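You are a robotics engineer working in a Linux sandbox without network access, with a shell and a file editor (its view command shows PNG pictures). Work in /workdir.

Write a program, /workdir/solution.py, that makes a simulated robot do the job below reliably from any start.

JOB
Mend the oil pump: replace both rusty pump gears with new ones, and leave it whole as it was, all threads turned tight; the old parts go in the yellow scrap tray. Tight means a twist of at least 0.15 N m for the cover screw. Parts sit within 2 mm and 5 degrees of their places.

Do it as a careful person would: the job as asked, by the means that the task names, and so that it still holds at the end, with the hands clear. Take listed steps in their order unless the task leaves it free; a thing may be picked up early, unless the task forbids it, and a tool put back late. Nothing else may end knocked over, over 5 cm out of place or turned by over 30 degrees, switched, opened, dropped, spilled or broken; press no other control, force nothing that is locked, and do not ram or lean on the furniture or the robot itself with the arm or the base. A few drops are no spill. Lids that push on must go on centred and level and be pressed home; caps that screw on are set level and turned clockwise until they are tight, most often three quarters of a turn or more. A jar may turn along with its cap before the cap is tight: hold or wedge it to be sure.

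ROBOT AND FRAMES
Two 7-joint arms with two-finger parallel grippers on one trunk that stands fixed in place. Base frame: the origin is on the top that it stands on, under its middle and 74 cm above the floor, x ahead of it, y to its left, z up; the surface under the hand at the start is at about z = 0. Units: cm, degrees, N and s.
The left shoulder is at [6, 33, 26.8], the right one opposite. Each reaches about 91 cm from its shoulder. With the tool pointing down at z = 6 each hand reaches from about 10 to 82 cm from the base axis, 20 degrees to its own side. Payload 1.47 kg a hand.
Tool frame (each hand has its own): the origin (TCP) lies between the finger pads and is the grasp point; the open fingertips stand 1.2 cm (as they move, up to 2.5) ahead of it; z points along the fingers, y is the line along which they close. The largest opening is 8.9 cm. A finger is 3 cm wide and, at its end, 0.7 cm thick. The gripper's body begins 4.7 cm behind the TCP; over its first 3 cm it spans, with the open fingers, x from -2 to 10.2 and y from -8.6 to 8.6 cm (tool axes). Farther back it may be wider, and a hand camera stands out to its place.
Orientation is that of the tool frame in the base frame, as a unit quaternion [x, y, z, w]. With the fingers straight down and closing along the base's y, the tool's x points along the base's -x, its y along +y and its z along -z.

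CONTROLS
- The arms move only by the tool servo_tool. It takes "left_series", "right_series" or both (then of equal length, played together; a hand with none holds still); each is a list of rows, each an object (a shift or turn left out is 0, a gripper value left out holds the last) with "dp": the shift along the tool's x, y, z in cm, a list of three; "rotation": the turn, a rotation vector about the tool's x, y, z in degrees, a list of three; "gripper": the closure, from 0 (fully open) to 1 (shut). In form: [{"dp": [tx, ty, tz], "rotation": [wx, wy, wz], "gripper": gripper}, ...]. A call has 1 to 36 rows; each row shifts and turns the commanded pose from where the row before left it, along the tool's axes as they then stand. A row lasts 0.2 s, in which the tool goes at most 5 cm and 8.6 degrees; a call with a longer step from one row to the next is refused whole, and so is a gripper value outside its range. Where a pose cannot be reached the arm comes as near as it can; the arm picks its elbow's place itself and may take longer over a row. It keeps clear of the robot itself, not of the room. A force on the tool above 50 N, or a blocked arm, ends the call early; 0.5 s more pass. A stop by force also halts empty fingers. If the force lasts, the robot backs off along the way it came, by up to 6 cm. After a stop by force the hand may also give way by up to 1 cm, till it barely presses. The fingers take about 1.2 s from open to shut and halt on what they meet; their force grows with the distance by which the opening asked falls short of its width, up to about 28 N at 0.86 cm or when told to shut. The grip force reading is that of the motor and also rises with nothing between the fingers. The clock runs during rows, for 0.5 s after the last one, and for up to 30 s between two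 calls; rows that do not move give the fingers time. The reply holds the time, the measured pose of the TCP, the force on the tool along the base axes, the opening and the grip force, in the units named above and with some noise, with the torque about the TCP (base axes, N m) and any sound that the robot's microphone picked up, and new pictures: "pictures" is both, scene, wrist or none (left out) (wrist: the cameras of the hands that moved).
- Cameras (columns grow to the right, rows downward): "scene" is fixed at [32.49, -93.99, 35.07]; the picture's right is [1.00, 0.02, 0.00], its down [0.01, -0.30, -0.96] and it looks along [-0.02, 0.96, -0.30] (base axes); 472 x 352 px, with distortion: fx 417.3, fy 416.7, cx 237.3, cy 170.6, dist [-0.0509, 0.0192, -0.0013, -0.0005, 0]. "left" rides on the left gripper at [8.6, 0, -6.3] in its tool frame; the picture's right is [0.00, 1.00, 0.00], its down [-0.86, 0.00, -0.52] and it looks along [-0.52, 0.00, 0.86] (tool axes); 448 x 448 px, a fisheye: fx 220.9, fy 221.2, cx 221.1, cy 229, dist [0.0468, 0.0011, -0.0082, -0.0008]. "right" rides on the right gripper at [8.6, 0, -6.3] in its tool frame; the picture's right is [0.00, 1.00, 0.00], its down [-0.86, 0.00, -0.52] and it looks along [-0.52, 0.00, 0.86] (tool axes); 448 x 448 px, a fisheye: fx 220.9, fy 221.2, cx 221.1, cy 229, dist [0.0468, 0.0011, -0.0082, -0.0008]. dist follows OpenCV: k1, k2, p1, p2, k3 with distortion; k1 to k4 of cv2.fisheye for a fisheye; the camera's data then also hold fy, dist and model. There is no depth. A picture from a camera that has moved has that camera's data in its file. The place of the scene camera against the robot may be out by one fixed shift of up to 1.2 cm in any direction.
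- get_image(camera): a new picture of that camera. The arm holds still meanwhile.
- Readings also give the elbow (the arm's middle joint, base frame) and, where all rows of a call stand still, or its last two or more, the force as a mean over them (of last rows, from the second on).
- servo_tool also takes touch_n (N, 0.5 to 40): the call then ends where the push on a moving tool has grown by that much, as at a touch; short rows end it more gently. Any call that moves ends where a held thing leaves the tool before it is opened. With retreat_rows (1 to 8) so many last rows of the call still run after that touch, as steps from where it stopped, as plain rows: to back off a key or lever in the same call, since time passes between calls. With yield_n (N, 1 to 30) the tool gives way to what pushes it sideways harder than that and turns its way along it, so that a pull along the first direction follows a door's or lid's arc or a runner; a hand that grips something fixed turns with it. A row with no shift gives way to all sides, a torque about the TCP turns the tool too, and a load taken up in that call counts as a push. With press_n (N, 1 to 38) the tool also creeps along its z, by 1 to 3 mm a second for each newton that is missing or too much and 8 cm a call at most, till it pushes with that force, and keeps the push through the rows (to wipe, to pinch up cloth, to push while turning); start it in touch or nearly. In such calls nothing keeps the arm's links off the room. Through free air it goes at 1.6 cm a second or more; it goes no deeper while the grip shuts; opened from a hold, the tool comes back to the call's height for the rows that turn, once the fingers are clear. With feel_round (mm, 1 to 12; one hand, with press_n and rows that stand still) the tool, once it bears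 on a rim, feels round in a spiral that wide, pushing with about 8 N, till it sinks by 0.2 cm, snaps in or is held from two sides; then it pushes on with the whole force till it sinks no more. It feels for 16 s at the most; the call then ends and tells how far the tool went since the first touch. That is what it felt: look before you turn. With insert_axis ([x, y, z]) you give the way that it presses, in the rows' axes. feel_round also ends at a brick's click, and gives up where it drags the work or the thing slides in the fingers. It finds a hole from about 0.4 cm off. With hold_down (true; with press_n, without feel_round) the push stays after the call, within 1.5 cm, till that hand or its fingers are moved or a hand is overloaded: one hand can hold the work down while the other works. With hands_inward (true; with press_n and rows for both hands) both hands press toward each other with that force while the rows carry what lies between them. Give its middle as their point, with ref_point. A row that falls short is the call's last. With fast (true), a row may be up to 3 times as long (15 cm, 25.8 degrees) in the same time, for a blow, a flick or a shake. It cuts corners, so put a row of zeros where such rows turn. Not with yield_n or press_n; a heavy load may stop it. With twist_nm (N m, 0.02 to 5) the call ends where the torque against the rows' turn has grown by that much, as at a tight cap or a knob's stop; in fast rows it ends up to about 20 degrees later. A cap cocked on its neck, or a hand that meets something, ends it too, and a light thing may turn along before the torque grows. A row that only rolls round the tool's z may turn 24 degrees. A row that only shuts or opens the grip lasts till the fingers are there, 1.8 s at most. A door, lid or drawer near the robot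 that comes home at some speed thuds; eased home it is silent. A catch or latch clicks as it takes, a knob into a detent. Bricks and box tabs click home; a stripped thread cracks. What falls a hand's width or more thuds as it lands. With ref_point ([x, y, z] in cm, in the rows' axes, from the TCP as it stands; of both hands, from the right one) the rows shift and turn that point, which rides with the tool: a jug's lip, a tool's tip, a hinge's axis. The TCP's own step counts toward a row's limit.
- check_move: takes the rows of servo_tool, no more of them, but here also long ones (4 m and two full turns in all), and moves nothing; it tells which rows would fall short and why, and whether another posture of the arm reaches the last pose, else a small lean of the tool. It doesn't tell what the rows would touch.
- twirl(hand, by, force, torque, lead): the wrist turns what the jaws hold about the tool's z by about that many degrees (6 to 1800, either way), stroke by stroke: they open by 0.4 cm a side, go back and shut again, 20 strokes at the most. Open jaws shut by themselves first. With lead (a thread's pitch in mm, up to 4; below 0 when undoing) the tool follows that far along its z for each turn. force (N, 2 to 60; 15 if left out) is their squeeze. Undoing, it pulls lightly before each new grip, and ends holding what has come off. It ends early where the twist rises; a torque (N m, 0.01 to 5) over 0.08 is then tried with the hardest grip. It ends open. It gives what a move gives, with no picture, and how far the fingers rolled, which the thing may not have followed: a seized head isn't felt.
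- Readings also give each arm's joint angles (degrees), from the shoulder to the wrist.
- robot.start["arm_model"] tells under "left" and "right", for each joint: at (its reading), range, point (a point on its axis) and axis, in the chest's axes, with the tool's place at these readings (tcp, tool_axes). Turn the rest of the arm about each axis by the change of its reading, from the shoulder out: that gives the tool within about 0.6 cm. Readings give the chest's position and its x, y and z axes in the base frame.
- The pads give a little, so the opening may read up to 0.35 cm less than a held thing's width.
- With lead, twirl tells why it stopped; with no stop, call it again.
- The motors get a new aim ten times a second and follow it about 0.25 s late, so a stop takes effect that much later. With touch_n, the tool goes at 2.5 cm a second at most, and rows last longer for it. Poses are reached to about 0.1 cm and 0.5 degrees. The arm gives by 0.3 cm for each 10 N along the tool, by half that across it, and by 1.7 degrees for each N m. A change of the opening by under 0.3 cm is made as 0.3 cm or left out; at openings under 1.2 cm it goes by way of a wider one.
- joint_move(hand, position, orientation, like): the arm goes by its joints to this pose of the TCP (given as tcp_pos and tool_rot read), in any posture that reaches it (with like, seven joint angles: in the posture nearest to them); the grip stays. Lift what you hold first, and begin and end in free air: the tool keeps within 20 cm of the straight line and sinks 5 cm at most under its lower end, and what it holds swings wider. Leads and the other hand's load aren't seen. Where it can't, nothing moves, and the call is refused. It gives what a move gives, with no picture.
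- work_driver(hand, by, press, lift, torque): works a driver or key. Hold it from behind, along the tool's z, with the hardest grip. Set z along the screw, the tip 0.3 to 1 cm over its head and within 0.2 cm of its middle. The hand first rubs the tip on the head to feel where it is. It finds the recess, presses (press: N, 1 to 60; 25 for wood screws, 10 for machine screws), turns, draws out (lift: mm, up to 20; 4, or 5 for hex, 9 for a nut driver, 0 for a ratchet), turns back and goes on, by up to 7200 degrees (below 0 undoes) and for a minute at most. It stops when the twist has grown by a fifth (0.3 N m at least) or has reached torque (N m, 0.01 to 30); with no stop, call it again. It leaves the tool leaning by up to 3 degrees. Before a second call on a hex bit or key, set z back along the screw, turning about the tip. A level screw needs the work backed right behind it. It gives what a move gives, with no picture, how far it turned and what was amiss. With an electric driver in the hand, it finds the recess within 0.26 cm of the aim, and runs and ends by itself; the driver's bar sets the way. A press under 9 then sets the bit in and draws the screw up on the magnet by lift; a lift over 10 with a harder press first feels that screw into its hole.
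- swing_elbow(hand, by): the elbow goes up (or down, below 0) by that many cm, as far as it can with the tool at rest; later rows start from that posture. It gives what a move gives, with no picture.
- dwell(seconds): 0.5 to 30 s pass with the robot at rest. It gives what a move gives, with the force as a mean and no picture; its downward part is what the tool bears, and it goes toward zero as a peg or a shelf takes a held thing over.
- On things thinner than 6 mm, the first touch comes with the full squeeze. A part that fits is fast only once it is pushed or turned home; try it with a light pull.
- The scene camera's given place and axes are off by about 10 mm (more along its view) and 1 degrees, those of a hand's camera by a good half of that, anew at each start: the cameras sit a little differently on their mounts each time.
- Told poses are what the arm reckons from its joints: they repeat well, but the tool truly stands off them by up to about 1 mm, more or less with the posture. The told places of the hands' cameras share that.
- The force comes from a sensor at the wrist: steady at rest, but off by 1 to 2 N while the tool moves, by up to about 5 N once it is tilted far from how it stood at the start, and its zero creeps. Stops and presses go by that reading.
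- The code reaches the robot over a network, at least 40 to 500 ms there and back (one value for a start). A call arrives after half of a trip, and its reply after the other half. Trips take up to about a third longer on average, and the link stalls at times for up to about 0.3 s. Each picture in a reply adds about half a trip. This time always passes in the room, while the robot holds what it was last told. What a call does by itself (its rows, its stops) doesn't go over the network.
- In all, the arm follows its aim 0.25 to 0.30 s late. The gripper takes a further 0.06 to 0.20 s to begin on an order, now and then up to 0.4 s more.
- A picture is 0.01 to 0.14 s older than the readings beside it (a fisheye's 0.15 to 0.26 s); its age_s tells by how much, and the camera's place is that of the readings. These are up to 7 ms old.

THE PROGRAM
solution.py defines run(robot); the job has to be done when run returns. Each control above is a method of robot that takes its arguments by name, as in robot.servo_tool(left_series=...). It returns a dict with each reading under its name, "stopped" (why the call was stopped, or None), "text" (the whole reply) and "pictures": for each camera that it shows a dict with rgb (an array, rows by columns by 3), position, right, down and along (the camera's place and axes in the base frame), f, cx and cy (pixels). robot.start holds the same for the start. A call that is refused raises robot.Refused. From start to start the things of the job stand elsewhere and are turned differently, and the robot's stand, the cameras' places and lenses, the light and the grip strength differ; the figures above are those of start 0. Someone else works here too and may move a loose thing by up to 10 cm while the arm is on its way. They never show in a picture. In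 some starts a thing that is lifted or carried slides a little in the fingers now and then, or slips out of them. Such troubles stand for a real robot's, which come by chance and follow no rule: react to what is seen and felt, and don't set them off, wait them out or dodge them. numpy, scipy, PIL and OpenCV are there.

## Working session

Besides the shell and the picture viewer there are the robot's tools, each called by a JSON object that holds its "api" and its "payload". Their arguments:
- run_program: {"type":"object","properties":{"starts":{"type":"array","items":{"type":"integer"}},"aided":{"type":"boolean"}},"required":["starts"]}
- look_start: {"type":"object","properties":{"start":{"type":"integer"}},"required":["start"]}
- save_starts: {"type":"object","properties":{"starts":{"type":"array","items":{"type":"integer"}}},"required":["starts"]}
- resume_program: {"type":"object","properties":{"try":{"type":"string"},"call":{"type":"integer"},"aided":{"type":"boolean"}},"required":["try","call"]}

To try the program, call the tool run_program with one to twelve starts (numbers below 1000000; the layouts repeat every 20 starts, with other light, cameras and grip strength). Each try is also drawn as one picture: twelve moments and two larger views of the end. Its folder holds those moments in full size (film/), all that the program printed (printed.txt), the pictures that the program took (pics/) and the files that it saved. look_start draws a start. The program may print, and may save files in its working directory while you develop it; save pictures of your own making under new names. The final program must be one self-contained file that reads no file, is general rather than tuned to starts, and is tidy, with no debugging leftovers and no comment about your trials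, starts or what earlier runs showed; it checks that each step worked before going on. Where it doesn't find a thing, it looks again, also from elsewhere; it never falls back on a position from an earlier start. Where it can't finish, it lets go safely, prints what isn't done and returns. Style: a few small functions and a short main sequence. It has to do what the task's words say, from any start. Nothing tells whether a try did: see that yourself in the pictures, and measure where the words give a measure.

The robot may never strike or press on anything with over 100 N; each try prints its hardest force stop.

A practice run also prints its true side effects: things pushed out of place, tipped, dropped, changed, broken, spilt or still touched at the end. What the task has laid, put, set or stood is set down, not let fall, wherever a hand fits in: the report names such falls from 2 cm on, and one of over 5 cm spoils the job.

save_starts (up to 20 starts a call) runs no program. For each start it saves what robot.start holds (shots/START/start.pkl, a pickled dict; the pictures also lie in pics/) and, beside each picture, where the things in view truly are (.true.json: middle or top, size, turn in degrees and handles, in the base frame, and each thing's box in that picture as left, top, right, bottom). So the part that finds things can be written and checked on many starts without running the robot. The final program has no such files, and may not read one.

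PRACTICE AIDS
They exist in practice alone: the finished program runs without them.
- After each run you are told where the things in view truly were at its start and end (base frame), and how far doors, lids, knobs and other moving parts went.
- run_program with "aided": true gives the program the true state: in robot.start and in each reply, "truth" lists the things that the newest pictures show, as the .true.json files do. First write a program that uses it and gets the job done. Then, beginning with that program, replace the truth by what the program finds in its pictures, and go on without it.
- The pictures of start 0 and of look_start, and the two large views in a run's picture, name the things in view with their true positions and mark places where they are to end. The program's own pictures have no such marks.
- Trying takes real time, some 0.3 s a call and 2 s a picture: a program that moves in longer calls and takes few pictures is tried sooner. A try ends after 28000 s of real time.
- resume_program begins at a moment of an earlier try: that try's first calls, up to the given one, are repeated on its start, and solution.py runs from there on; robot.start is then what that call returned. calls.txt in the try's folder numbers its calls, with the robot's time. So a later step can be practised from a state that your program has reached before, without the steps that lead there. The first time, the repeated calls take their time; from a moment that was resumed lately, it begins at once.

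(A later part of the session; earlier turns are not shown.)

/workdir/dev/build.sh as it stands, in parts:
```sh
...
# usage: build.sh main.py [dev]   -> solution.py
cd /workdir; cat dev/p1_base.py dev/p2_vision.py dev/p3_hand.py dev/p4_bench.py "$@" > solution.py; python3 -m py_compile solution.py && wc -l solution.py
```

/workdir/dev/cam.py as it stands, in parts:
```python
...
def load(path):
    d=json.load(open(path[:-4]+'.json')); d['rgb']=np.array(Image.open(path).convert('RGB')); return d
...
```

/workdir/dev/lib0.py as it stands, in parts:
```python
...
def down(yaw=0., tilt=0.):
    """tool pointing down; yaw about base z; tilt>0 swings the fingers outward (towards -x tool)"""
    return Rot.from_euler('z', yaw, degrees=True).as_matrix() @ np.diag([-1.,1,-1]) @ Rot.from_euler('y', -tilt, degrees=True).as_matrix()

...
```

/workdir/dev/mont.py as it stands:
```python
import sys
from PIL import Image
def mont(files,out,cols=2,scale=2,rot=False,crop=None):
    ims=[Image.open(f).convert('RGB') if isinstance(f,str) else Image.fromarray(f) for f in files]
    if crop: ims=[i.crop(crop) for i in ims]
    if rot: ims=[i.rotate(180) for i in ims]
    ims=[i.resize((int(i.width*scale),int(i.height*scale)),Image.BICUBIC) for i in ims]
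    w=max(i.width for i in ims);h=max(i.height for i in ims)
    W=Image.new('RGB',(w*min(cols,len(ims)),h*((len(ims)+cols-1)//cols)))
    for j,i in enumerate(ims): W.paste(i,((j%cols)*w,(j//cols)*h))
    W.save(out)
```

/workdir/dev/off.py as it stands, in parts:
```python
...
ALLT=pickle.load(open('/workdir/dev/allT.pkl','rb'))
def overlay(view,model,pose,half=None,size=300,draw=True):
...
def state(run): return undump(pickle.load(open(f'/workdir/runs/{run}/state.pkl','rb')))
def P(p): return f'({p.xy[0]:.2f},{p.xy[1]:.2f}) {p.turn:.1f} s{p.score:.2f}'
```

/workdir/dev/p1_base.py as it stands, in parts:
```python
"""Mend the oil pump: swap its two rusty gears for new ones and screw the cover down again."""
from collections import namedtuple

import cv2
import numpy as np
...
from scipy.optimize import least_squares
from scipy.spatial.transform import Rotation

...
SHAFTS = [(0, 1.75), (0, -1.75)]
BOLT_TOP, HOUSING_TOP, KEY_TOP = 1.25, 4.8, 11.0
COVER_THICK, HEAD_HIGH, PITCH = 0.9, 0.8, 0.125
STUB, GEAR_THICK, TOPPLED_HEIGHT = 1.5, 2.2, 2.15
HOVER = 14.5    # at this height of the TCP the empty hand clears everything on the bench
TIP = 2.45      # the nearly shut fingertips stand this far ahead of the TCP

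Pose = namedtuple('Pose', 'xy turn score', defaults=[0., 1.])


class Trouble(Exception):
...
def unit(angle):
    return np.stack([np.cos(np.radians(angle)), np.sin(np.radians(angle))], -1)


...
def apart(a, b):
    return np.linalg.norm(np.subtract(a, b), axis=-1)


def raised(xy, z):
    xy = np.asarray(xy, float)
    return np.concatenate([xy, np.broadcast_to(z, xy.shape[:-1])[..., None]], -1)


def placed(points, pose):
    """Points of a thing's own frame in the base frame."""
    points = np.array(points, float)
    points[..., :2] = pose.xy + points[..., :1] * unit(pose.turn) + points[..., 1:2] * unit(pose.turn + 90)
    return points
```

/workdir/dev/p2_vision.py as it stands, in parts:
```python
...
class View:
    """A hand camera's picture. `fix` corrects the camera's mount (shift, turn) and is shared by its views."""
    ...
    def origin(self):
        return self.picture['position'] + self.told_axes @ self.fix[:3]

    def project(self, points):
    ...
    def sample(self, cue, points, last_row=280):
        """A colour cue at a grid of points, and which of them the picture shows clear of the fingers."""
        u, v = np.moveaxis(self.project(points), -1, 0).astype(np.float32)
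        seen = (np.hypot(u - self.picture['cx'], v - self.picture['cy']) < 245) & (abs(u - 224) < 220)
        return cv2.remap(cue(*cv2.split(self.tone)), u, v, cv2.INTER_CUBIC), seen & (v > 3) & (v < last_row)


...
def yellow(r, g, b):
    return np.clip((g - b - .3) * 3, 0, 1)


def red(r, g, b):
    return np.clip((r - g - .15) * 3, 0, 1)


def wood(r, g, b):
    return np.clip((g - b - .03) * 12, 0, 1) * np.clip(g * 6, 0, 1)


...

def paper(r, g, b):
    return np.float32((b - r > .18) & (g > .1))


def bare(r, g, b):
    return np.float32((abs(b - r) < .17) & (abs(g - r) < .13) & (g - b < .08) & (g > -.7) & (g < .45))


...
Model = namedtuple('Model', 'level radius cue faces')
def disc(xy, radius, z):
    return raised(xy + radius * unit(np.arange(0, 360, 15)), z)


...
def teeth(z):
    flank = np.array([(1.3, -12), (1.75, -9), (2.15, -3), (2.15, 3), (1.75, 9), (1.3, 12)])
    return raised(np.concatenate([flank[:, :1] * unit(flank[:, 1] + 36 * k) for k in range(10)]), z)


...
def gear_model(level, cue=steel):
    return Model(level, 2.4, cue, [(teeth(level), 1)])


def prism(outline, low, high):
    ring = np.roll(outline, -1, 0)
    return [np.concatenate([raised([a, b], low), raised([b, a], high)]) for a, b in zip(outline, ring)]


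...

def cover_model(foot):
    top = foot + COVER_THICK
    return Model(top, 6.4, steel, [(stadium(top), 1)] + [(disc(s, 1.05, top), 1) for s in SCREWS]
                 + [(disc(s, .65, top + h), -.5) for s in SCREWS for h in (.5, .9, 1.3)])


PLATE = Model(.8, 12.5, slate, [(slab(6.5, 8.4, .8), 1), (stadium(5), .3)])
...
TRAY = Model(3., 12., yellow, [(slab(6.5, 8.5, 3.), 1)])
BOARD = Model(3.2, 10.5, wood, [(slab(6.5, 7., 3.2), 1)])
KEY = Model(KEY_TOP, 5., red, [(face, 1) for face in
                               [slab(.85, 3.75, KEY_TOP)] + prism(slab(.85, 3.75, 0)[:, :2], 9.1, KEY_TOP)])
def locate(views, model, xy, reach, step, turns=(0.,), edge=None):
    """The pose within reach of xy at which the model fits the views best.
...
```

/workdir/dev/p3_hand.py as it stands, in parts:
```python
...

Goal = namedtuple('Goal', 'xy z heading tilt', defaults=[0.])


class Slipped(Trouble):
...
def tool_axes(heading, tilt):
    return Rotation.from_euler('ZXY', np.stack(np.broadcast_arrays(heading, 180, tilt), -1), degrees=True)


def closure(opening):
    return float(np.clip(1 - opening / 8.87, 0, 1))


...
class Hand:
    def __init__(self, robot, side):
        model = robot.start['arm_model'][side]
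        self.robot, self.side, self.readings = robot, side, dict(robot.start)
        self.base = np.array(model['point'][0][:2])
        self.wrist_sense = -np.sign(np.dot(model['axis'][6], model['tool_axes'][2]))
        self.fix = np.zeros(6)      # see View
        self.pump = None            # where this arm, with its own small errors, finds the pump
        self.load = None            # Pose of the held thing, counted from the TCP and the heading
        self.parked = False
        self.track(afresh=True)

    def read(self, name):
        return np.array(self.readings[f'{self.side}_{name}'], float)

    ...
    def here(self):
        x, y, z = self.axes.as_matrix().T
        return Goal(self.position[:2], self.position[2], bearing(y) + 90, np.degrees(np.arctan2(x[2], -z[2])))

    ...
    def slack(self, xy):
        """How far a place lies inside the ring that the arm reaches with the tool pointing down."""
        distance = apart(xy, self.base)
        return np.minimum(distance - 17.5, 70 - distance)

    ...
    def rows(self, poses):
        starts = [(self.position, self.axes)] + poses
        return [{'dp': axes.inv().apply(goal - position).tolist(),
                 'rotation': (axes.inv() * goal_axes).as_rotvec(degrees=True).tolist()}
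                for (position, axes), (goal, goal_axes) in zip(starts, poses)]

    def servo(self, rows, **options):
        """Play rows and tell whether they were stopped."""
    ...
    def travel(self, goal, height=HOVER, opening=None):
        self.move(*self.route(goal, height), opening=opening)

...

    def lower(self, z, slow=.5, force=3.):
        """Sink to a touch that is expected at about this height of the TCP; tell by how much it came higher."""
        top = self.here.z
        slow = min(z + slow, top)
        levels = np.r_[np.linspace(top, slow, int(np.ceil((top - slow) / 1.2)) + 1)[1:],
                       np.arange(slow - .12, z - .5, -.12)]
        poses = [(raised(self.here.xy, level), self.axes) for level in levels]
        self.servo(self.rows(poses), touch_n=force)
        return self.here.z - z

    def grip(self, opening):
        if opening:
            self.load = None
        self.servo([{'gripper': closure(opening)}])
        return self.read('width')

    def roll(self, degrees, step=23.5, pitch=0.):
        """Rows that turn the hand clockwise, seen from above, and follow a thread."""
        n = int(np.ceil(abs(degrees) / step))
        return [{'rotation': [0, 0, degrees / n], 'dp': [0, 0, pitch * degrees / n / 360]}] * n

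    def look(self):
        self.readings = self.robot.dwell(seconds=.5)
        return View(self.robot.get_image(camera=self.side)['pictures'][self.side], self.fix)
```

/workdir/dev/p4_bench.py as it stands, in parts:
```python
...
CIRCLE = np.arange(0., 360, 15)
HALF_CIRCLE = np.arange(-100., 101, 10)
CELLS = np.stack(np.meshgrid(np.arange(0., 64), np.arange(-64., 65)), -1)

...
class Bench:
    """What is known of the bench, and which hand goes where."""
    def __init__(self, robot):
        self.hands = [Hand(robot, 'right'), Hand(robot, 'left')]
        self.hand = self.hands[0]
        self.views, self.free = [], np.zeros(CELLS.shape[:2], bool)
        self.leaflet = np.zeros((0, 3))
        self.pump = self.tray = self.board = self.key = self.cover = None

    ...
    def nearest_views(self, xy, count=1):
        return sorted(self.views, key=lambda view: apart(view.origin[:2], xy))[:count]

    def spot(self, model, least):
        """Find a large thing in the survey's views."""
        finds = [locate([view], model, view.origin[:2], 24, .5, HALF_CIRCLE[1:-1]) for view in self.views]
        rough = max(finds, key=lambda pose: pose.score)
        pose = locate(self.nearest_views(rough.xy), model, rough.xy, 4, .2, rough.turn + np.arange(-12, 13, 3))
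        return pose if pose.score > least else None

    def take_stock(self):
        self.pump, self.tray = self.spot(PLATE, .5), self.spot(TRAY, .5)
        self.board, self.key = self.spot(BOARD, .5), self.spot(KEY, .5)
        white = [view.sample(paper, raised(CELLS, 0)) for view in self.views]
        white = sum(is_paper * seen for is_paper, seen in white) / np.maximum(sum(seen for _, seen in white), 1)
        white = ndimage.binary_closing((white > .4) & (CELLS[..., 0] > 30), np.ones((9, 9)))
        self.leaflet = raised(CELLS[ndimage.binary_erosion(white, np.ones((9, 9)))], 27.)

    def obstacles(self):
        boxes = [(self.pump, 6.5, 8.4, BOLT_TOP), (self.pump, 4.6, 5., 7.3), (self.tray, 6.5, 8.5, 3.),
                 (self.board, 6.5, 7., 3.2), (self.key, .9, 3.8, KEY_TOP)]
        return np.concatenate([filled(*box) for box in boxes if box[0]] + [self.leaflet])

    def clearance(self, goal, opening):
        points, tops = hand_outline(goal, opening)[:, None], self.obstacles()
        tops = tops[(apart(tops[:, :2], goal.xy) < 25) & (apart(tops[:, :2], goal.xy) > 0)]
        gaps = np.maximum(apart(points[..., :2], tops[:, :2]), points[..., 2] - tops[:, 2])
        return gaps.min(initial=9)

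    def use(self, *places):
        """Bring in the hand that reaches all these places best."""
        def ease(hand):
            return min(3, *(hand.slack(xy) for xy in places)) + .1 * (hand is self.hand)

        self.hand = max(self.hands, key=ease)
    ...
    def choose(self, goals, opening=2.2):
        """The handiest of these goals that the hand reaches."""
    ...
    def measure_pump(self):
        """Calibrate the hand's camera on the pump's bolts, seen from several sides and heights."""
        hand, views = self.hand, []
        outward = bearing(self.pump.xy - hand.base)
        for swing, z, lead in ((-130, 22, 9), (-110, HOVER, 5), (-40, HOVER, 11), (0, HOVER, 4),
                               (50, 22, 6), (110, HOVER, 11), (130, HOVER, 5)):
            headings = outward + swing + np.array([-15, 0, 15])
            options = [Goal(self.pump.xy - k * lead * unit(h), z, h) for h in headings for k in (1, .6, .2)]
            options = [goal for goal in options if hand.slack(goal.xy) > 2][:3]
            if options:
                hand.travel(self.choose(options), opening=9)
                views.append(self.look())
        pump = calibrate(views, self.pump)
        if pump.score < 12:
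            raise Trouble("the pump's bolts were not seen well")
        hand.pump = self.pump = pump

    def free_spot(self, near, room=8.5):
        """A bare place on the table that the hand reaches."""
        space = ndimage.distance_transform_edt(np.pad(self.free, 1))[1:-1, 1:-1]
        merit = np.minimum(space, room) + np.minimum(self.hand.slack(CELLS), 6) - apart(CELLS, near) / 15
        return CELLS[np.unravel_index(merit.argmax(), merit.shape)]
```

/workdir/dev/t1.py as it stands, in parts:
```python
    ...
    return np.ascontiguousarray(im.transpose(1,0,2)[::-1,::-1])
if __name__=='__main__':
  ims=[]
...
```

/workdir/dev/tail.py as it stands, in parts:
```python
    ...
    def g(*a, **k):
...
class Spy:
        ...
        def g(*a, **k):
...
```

View /workdir/v/a.png

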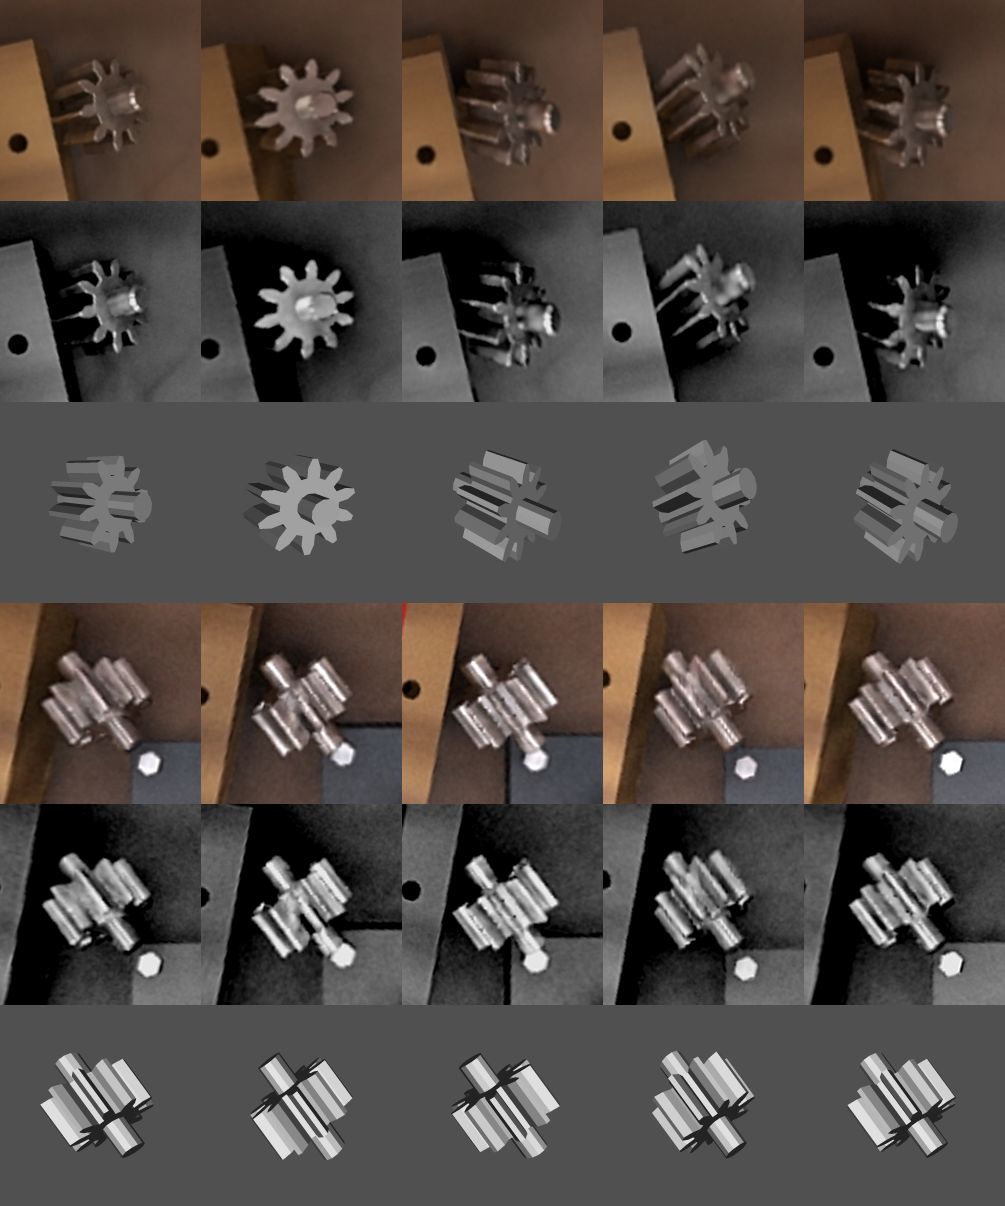

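```bash
cd /workdir && python3 - <<'E'
import pickle
T=pickle.load(open('dev/allT.pkl','rb'))
for k in (9,11,16,18):
    print(k,[t for t in T[k] if t.get('tilt') and 'gear' in t['name']])
E
cat > dev/t3.py <<'E'
exec(open('dev/off.py').read())
def teeth(z):
    flank = np.array([(1.35, -11), (1.75, -8), (2.15, -2), (2.15, 2), (1.75, 8), (1.35, 11)])
    return raised(np.concatenate([flank[:, :1] * unit(flank[:, 1] + 36 * k) for k in range(10)]), z)
def toppled_model(lean, spin, cue=steel, flank=0):
    tip_over = Rotation.from_euler('zy', [spin, lean], degrees=True)
    half, end, stub = GEAR_THICK / 2, GEAR_THICK / 2 + STUB, .6 * unit(np.arange(0, 360, 30))
    pieces = [(stub, -end, -half, [.8]), (teeth(0)[:, :2], -half, half, [flank,flank,1,flank,flank,0]), (stub, half, end, [.8])]
    pieces = [[(tip_over.apply(face) + (0, 0, TOPPLED_HEIGHT), shade) for face, shade in
               zip(prism(outline, low, high) + [raised(outline[::-1], low), raised(outline, high)], [*np.resize(shades,len(outline)),.7,.7])]
              for outline, low, high, shades in pieces]
    middles = [np.array([face.mean(0) for face,_ in piece]) for piece in pieces]
    normals = [np.array([np.cross(face, np.roll(face, -1, 0)).sum(0) for face,_ in piece]) for piece in pieces]
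    def faces(view, pose):
        eye = placed(view.origin - [*pose.xy, 0], Pose(0, -pose.turn))
        for k in np.argsort([-apart(m[-2:].mean(0), eye) for m in middles]):
            facing = np.sum((eye - middles[k]) * normals[k], 1)
            for i in np.r_[np.argsort(-apart(middles[k][:-2], eye)), -2, -1]:
                if facing[i] > 0:
                    yield pieces[k][i]
    return Model(TOPPLED_HEIGHT, 3.4, cue, faces)
d=pickle.load(open('runs/015_start11/shots.pkl','rb')); fix=np.array([-0.07,-0.11,1.35,-0.02,0.57,-0.57]); V11=[View(d['shots'][i]['pic'],fix) for i in (9,10,11,12,14)]
s9=state('018_start9'); V9=[v for t,vs in s9['gear'] if t['tilt'] for v in vs]
ims=[]
for V,xy,lean,turns in ((V11,np.array([26,4.5]),46,np.arange(250,310,5.)),(V9,np.array([36,17.]),90,np.arange(10,60,5.))):
  best=None
  for flank in (0,.3,.6):
   for edge in (.4,.8):
    R=[]
    for spin in (0,9,18,27):
        m=toppled_model(lean,spin,flank=flank); g=locate(V,m,xy,1.5,.1,turns,edge); R.append(P(g))
        if best is None or g.score>best[1].score: best=(m,g)
    print(lean,flank,edge,R)
  for dr in ('cue','paint'): ims+=[overlay(v,*best,size=200,draw=dr) for v in V[:5]]
mont(ims,'v/a.png',5,1)
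E
time python3 dev/t3.py
```

```text
9 [{'name': 'new pump gear', 'centre': [35.6, 17.4, 2.1], 'size': [4.3, 4.1, 5.2], 'yaw': -53.0, 'tilt': 90, 'foot_top_z': [0.0, 4.1], 'box': [68, 129, 97, 160]}]
11 [{'name': 'new pump gear', 'centre': [26.2, 4.9, 2.2], 'size': [4.3, 4.1, 5.2], 'yaw': -29.0, 'tilt': 46, 'foot_top_z': [-1.7, 6.2], 'box': [256, 24, 290, 53]}]
16 [{'name': 'new pump gear', 'centre': [35.3, -7.3, 2.2], 'size': [4.3, 4.1, 5.2], 'yaw': 154.0, 'tilt': 46, 'foot_top_z': [-1.1, 5.4], 'box': [167, 78, 200, 110]}]
18 [{'name': 'new pump gear', 'centre': [25.2, 21.6, 2.2], 'size': [4.3, 4.1, 5.2], 'yaw': 148.0, 'tilt': 46, 'foot_top_z': [-1.7, 6.1], 'box': [339, 2, 402, 60]}]
46 0 0.4 ['(26.14,5.00) 284.0 s0.46', '(26.30,5.04) 275.9 s0.41', '(26.56,5.06) 270.8 s0.32', '(25.91,4.96) 291.4 s0.38']
46 0 0.8 ['(26.13,5.03) 284.1 s0.43', '(26.30,5.07) 275.9 s0.40', '(26.56,5.10) 270.2 s0.34', '(25.90,5.00) 291.7 s0.38']
46 0.3 0.4 ['(26.14,4.99) 283.9 s0.38', '(26.29,5.02) 275.9 s0.35', '(26.54,5.03) 268.6 s0.26', '(25.99,4.91) 293.4 s0.32']
46 0.3 0.8 ['(26.13,5.02) 284.1 s0.33', '(26.29,5.04) 276.0 s0.31', '(26.54,5.06) 268.7 s0.26', '(25.91,4.99) 291.6 s0.29']
46 0.6 0.4 ['(26.13,4.95) 283.8 s0.24', '(26.28,4.96) 275.9 s0.22', '(25.91,4.72) 305.0 s0.18', '(26.00,4.85) 293.3 s0.21']
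46 0.6 0.8 ['(26.12,4.97) 284.0 s0.19', '(26.28,4.97) 276.1 s0.18', '(25.90,4.69) 305.0 s0.15', '(26.01,4.85) 294.3 s0.17']
90 0 0.4 ['(35.08,16.07) 15.6 s0.16', '(36.17,17.40) 35.4 s0.20', '(35.89,17.60) 35.9 s0.22', '(35.11,15.89) 19.5 s0.18']
90 0 0.8 ['(35.01,15.97) 14.4 s0.24', '(36.02,17.37) 35.5 s0.24', '(35.78,17.52) 35.7 s0.29', '(35.03,15.89) 14.9 s0.24']
90 0.3 0.4 ['(35.66,17.43) 36.0 s0.22', '(35.91,17.30) 37.4 s0.25', '(35.74,17.46) 36.0 s0.32', '(35.62,17.31) 35.8 s0.23']
90 0.3 0.8 ['(35.67,17.41) 35.5 s0.38', '(35.72,17.38) 35.5 s0.40', '(35.64,17.39) 35.4 s0.44', '(35.66,17.42) 35.6 s0.38']
90 0.6 0.4 ['(35.73,17.39) 36.1 s0.28', '(35.68,17.34) 35.9 s0.34', '(35.62,17.40) 35.8 s0.40', '(35.63,17.41) 35.9 s0.30']
90 0.6 0.8 ['(35.69,17.40) 35.6 s0.47', '(35.70,17.36) 35.7 s0.51', '(35.63,17.39) 35.6 s0.54', '(35.63,17.41) 35.5 s0.49']
real	0m46.722s
user	0m37.730s
sys	0m2.111s
```

View /workdir/v/a.png

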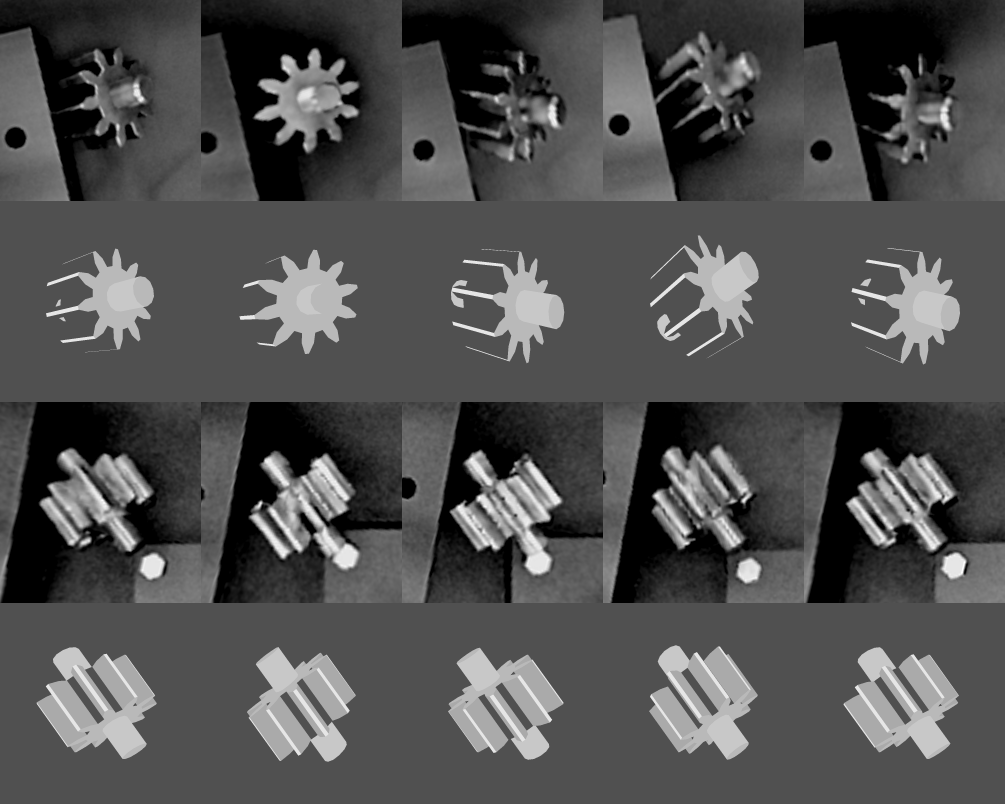

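```bash
cd /workdir && python3 - <<'E'
import re
p=open('dev/p1_base.py').read()
p=p.replace("STUB, GEAR_THICK, TOPPLED_HEIGHT = 1.5, 2.2, 2.15\n","STUB, STUB_WIDTH, GEAR_THICK, TOOTH = 1.5, 1.2, 2.2, 36.\nGEAR_MIDDLE = {0: 2.6, 46: 2.24, 90: 2.08}      # its height for each lean at which a gear comes to rest\n")
p=p.replace("BOLT_TOP, HOUSING_TOP, KEY_TOP = 1.25, 4.8, 11.0","BOLT_TOP, HOUSING_TOP, TRAY_FLOOR, KEY_TOP = 1.25, 4.8, 0.4, 11.0")
p=p.replace("Pose = namedtuple('Pose', 'xy turn score', defaults=[0., 1.])\n","""Pose = namedtuple('Pose', 'xy turn score', defaults=[0., 1.])
Part = namedtuple('Part', 'xy z turn lean', defaults=[0])   # the middle of its top face; it leans towards its turn
""")
open('dev/p1_base.py','w').write(p)

p=open('dev/p2_vision.py').read()
a=p.index('def toppled_model'); b=p.index('def cover_model')
p=p[:a]+'''def toppled_model(lean, spin, cue=steel):
    """A gear on the table whose axis leans towards its x. Only flanks that face up mirror the light."""
    tip_over, level = Rotation.from_euler('zy', [spin, lean], degrees=True), GEAR_MIDDLE[lean]
    half, stub = GEAR_THICK / 2, disc((0, 0), STUB_WIDTH / 2, 0)[::2, :2]
    flank = .7 if lean == 90 else 0
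    pieces = []
    for outline, low, high, shades in [(stub, -half - STUB, -half, [.8]), (stub, half, half + STUB, [.8]),
                                       (teeth(0)[:, :2], -half, half, [flank, flank, 1, flank, flank, 0])]:
        sides = prism(outline, low, high) + [raised(outline[::-1], low), raised(outline, high)]
        sides = [tip_over.apply(side) + (0, 0, level) for side in sides]
        pieces.append((sides, [*np.resize(shades, len(outline)), .7, .7], np.array([side.mean(0) for side in sides]),
                       np.array([np.cross(side, np.roll(side, -1, 0)).sum(0) for side in sides])))

    def faces(view, pose):
        eye = placed(view.origin - [*pose.xy, 0], Pose(0, -pose.turn))
        for sides, shades, middles, normals in sorted(pieces, key=lambda piece: -apart(piece[2].mean(0), eye)):
            facing = np.sum((eye - middles) * normals, 1) > 0
            order = np.r_[np.argsort(-apart(middles[:-2], eye)), -2, -1]
            yield from ((sides[i], shades[i]) for i in order if facing[i])

    return Model(level, 3.4, cue, faces)


'''+p[b:]
p=p.replace("[(1.3, -12), (1.75, -9), (2.15, -3), (2.15, 3), (1.75, 9), (1.3, 12)]","[(1.35, -11), (1.75, -8), (2.15, -2), (2.15, 2), (1.75, 8), (1.35, 11)]").replace("flank[:, 1] + 36 * k","flank[:, 1] + TOOTH * k")
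open('dev/p2_vision.py','w').write(p)

p=open('dev/p3_hand.py').read()
p=p.replace('''def closure(opening):''','''def aim(xy, z, point, heading, tilt=0.):
    """The goal that brings a point of the tool's frame to this place."""
    tcp = raised(xy, z) - tool_axes(heading, tilt).apply(point)
    return Goal(tcp[:2], tcp[2], heading, tilt)


def closure(opening):''')
p=p.replace("self.load = None            # Pose of the held thing, counted from the TCP and the heading","self.load = None            # what it holds")
p=p.replace("Goal = namedtuple('Goal', 'xy z heading tilt', defaults=[0.])\n","Goal = namedtuple('Goal', 'xy z heading tilt', defaults=[0.])\nLoad = namedtuple('Load', 'part point turn')    # the part as it stood; its place and turn against the tool\n")
p=p.replace('''        """How far a place lies inside the ring that the arm reaches with the tool pointing down."""
        distance = apart(xy, self.base)
        return np.minimum(distance - 17.5, 70 - distance)''','''        """How far a place lies inside the arm's reach with the tool pointing down, and off the other arm."""
        distance = apart(xy, self.base)
        return np.min([distance - 17.5, 70 - distance, apart(xy, self.base * [1, -1]) - 23], 0)''')
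a=p.index('    def lower('); b=p.index('    def grip(')
p=p[:a]+'''    def lower(self, z, slow=.5, beyond=.5):
        """Sink to a touch that is expected at about this height of the TCP; tell by how much it came higher."""
        top = self.here.z
        slow = min(z + slow, top)
        levels = np.r_[np.linspace(top, slow, int(np.ceil((top - slow) / 2)) + 1)[1:],
                       np.linspace(slow, z - beyond, int(np.ceil((slow - z + beyond) / .125)) + 1)[1:]]
        self.servo(self.rows([(raised(self.here.xy, level), self.axes) for level in levels]), touch_n=3)
        return self.here.z - z

    def pull(self):
        """Lift a little, and tell whether that went freely."""
        poses = [(self.position + [0, 0, up], self.axes) for up in (.1, .2, .4, .7, 1.2, 2, 3)]
        return not self.servo(self.rows(poses), touch_n=10)

'''+p[b:]
open('dev/p3_hand.py','w').write(p)

p=open('dev/p4_bench.py').read()
p=p.replace("CELLS = np.stack(np.meshgrid(np.arange(0., 64), np.arange(-64., 65)), -1)","CELL = .5\nCELLS = np.stack(np.meshgrid(np.arange(0, 60, CELL), np.arange(-62, 62, CELL)), -1)")
a=p.index('    def take_stock'); b=p.index('    def obstacles')
p=p[:a]+'''    def take_stock(self):
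        self.pump = self.pump or self.spot(PLATE, .5)
        self.tray, self.board, self.key = (self.spot(model, .5) for model in (TRAY, BOARD, KEY))
        white = [view.sample(paper, raised(CELLS, 0)) for view in self.views]
        white = sum(is_paper * seen for is_paper, seen in white) / np.maximum(sum(seen for _, seen in white), 1)
        white = ndimage.binary_closing((white > .4) & (CELLS[..., 0] > 30), np.ones((17, 17)))
        self.leaflet = raised(CELLS[ndimage.binary_erosion(white, np.ones((17, 17)))][::3], 27.)
        self.spots = self.odd_spots(white)

    def odd_spots(self, known):
        """Places where something small stands on the table, the likeliest first."""
        odd = np.full(CELLS.shape[:2], np.inf)
        for view in self.views:
            is_bare, seen = view.sample(bare, raised(CELLS, 2.2))
            seen &= apart(CELLS, view.origin[:2]) < view.origin[2]
            odd[seen] = np.minimum(odd, ndimage.gaussian_filter(1 - is_bare, .7))[seen]
        known = known | np.isinf(odd) | (cKDTree(self.obstacles()[:, :2]).query(CELLS)[0] < .8)
        for xy, radius in [((0, 0), 8.5)] + [(hand.base, 9.5) for hand in self.hands]:
            known |= apart(CELLS, xy) < radius
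        odd = ndimage.gaussian_filter(np.where(known, 0, odd), 1.4 / CELL)
        peaks = (odd == ndimage.maximum_filter(odd, 13)) & (odd > .12)
        return list(CELLS[peaks][np.argsort(-odd[peaks])])

'''+p[b:]
p=p.replace("        self.leaflet = np.zeros((0, 3))\n","        self.leaflet, self.spots = np.zeros((0, 3)), []\n")
p=p.replace("(self.board, 6.5, 7., 3.2), (self.key, .9, 3.8, KEY_TOP)]","(self.board, 6.5, 7., 3.2), (self.key, .9, 3.8, KEY_TOP), (self.cover, 4.6, 5., 2.5)]")
p=p.replace('''        tops = tops[(apart(tops[:, :2], goal.xy) < 25) & (apart(tops[:, :2], goal.xy) > 0)]
''','''        tops = tops[apart(tops[:, :2], goal.xy) < 25]
''')
p=p.replace('''            options = [goal for goal in options if hand.slack(goal.xy) > 2][:3]
            if options:
                hand.travel(self.choose(options), opening=9)
                views.append(self.look())
''','''            with suppress(Trouble):
                hand.travel(self.choose([goal for goal in options if hand.slack(goal.xy) > 0][:3]), opening=9)
                views.append(self.look())
''')
p=p.replace("space = ndimage.distance_transform_edt(np.pad(self.free, 1))[1:-1, 1:-1]","space = ndimage.distance_transform_edt(np.pad(ndimage.binary_closing(self.free), 1), CELL)[1:-1, 1:-1]")
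open('dev/p4_bench.py','w').write(p)
p=open('dev/p1_base.py').read()
p=p.replace("from collections import namedtuple\n","from collections import namedtuple\nfrom contextlib import suppress\n").replace("from scipy.spatial.transform","from scipy.spatial import cKDTree\nfrom scipy.spatial.transform")
open('dev/p1_base.py','w').write(p)
E
cat > dev/t4.py <<'E'
exec(open('dev/off.py').read())
class H: 
    def __init__(s,y): s.base=np.array([6.,y])
d=pickle.load(open('runs/015_start11/shots.pkl','rb'))
for k,views in ((2,state('018_start2')['survey']),(9,state('018_start9')['survey']),(11,[View(s['pic'],np.zeros(6)) for s in d['shots'] if s['tag'] in('survey','high')])):
    b=Bench.__new__(Bench); b.views=views; b.hands=[H(33),H(-33)]; b.pump=b.cover=None
    t=time.time(); b.take_stock()
    print(k,time.time()-t,b.spots,[t['centre'] for t in ALLT[k] if t['name']=='new pump gear'])
E
python3 dev/t4.py
```

```text
2 1.8636853694915771 [array([ 29.5, -57. ]), array([24. , 56.5]), array([18.5, 29. ]), array([41., 53.]), array([40., 40.]), array([27.5, 17.5]), array([39.5, 17. ]), array([13.5, 50.5]), array([55.5, 14.5]), array([56., 31.]), array([56. , 31.5]), array([ 41. , -57.5])] [[18.6, 29.2, 2.6], [27.5, 18.7, 2.6]]
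9 1.7516705989837646 [array([55.5, 16. ]), array([55. , -1.5]), array([26.5, 43.5]), array([44. , 28.5]), array([35.5, 16. ])] [[35.6, 17.4, 2.1], [26.5, 42.8, 2.6]]
11 1.556074619293213 [array([18.5, 15.5]), array([ 42.5, -32.5]), array([ 41., -40.]), array([ 41. , -43.5]), array([ 32.5, -12.5]), array([43., -7.])] [[26.2, 4.9, 2.2], [33.5, -12.3, 2.6]]
```

```bash
cd /workdir && cat > dev/t4.py <<'E'
exec(open('dev/off.py').read())
class H: 
    def __init__(s,y): s.base=np.array([6.,y])
def show(b):
    G=CELLS; M=np.full(G.shape[:2],np.inf); best=M.copy(); rgb=np.zeros(G.shape[:2]+(3,),np.uint8)
    for v in b.views:
        o,seen=v.sample(bare,raised(G,2.2)); dist=apart(G,v.origin[:2]); seen&=dist<v.origin[2]
        M[seen]=np.minimum(M,ndimage.gaussian_filter(1-o,.7))[seen]
        uv=v.project(raised(G,2.2)).astype(np.float32); im=cv2.remap(v.picture['rgb'],uv[...,0],uv[...,1],cv2.INTER_LINEAR); k=seen&(dist<best); rgb[k]=im[k]; best[k]=dist[k]
    M[np.isinf(M)]=0; O=np.repeat(np.uint8(np.clip(M,0,1)*255)[...,None],3,2)
    O[...,0][cKDTree(b.obstacles()[:,:2]).query(CELLS)[0]<.8]=120
    for s in b.spots: cv2.circle(O,(int(s[0]*2),int((s[1]+62)*2)),4,(0,255,0),1)
    f=lambda a:np.ascontiguousarray(a.transpose(1,0,2)[::-1,::-1])
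    return [f(rgb),f(O)]
if __name__=='__main__':
  d=pickle.load(open('runs/015_start11/shots.pkl','rb')); ims=[]
  for k,views in ((2,state('018_start2')['survey']),(9,state('018_start9')['survey']),(11,[View(s['pic'],np.zeros(6)) for s in d['shots'] if s['tag'] in('survey','high')])):
    b=Bench.__new__(Bench); b.views=views; b.hands=[H(33),H(-33)]; b.pump=b.cover=None
    b.take_stock(); ims+=show(b); print(P(b.board),P(b.pump))
  mont(ims,'v/a.png',2,2.5)
E
python3 dev/t4.py
```

```text
(21.16,45.67) 30.4 s0.89 (27.39,27.64) -0.1 s0.73
(35.17,27.61) -10.5 s0.91 (27.17,7.89) -0.2 s0.76
(30.63,-41.58) 20.7 s0.86 (21.73,-12.91) -0.1 s0.84
```

View /workdir/v/a.png

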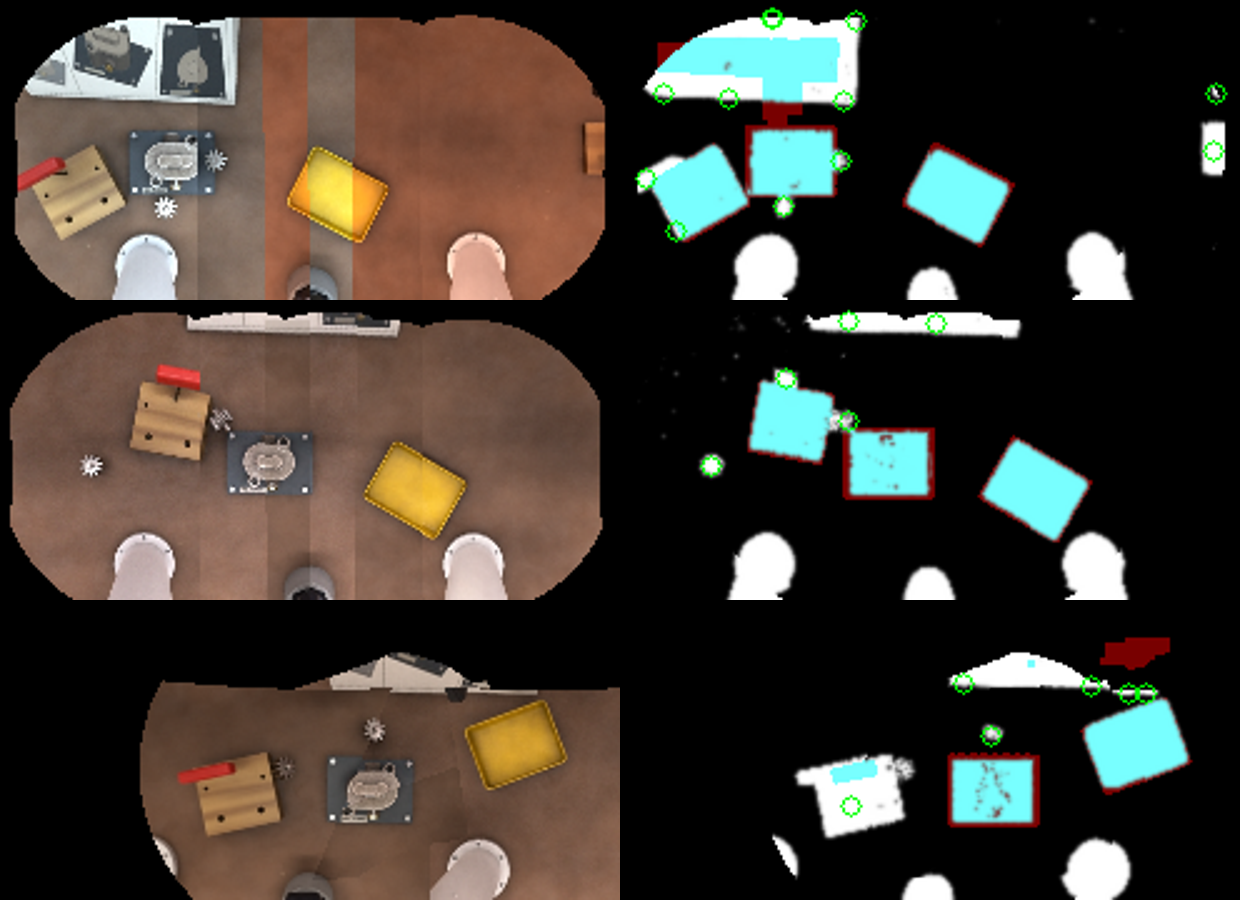

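```bash
cd /workdir && python3 - <<'E'
p=open('dev/p2_vision.py').read()
a=p.index('def paper'); b=p.index('def bare')
p=p[:a]+p[b:]
p=p.replace("np.clip((g - b - .03) * 12, 0, 1) * np.clip(g * 6, 0, 1)","np.clip((g - b - .03) * 12, 0, 1) * np.clip(g * 6, 0, 1) * (1 - yellow(r, g, b))")
open('dev/p2_vision.py','w').write(p)
p=open('dev/p4_bench.py').read()
a=p.index('    def take_stock'); b=p.index('    def obstacles')
p=p[:a]+'''    def take_stock(self):
        """Find the known things in the survey, then the leaflet and whatever small things stand about."""
        self.pump = self.pump or self.spot(PLATE, .5)
        self.tray, self.board, self.key = (self.spot(model, .5) for model in (TRAY, BOARD, KEY))
        odd, self.leaflet = np.full(CELLS.shape[:2], 2.), np.zeros((0, 3))
        for view in self.views:
            plain, seen = view.sample(lambda *tone: bare(*tone) + red(*tone), raised(CELLS, 2.2))
            seen &= apart(CELLS, view.origin[:2]) < view.origin[2]
            odd[seen] = np.minimum(odd, ndimage.gaussian_filter(np.clip(1 - plain, 0, 1), .7))[seen]
        odd[cKDTree(self.obstacles()[:, :2]).query(CELLS)[0] < .8] = 0
        large = ndimage.distance_transform_edt(ndimage.distance_transform_edt(odd > .4, CELL) < 3.5, CELL) < 5
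        ahead = large & (odd > .4) & (odd < 2) & (CELLS[..., 0] > 35)
        self.leaflet = raised(CELLS, ahead.cumsum(1) * CELL * LEAFLET_SLOPE + 2)[::2, ::2][ahead[::2, ::2]]
        odd = ndimage.gaussian_filter(np.where(large, 0, odd), 1.4 / CELL)
        spots = CELLS[(odd == ndimage.maximum_filter(odd, 13)) & (odd > .12)]
        fits = [locate(self.nearest_views(xy), gear_model(GEAR_TOP), xy, 2.5, .15, TEETH, .6) for xy in spots]
        self.spots = list(spots[np.argsort([-fit.score for fit in fits])])

'''+p[b:]
p=p.replace("HALF_CIRCLE = np.arange(-100., 101, 10)\n","HALF_CIRCLE = np.arange(-90., 91, 10)\nTEETH = np.arange(-3., 40, 3)\n").replace("HALF_CIRCLE[1:-1]","HALF_CIRCLE")
open('dev/p4_bench.py','w').write(p)
p=open('dev/p1_base.py').read()
p=p.replace("BOLT_TOP, HOUSING_TOP, TRAY_FLOOR, KEY_TOP = 1.25, 4.8, 0.4, 11.0","BOLT_TOP, HOUSING_TOP, GEAR_TOP, TRAY_FLOOR, KEY_TOP, LEAFLET_SLOPE = 1.25, 4.8, 3.7, 0.4, 11.0, 2.75")
open('dev/p1_base.py','w').write(p)
E
sed -i 's/ims+=show(b); print(P(b.board),P(b.pump))/ims+=show(b); print(P(b.board),P(b.pump),b.spots)/' dev/t4.py; python3 dev/t4.py
```

```text
(21.16,45.67) 30.4 s0.89 (27.39,27.64) -0.1 s0.73 [array([18.5, 29. ]), array([27.5, 17.5]), array([13.5, 50.5]), array([ 0., 47.]), array([  0. , -47.5]), array([ 19., -62.]), array([16.5, 61.5]), array([35.5, 61.5])]
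(35.17,27.61) -10.5 s0.91 (27.17,7.89) -0.2 s0.76 [array([26.5, 43.5]), array([35.5, 18. ]), array([59.5, 31. ]), array([ 0., 48.]), array([  0., -46.]), array([26. , 61.5])]
(20.72,13.80) 13.3 s0.83 (21.73,-12.91) -0.1 s0.84 [array([ 33., -13.]), array([26.,  5.]), array([15., 21.])]
```

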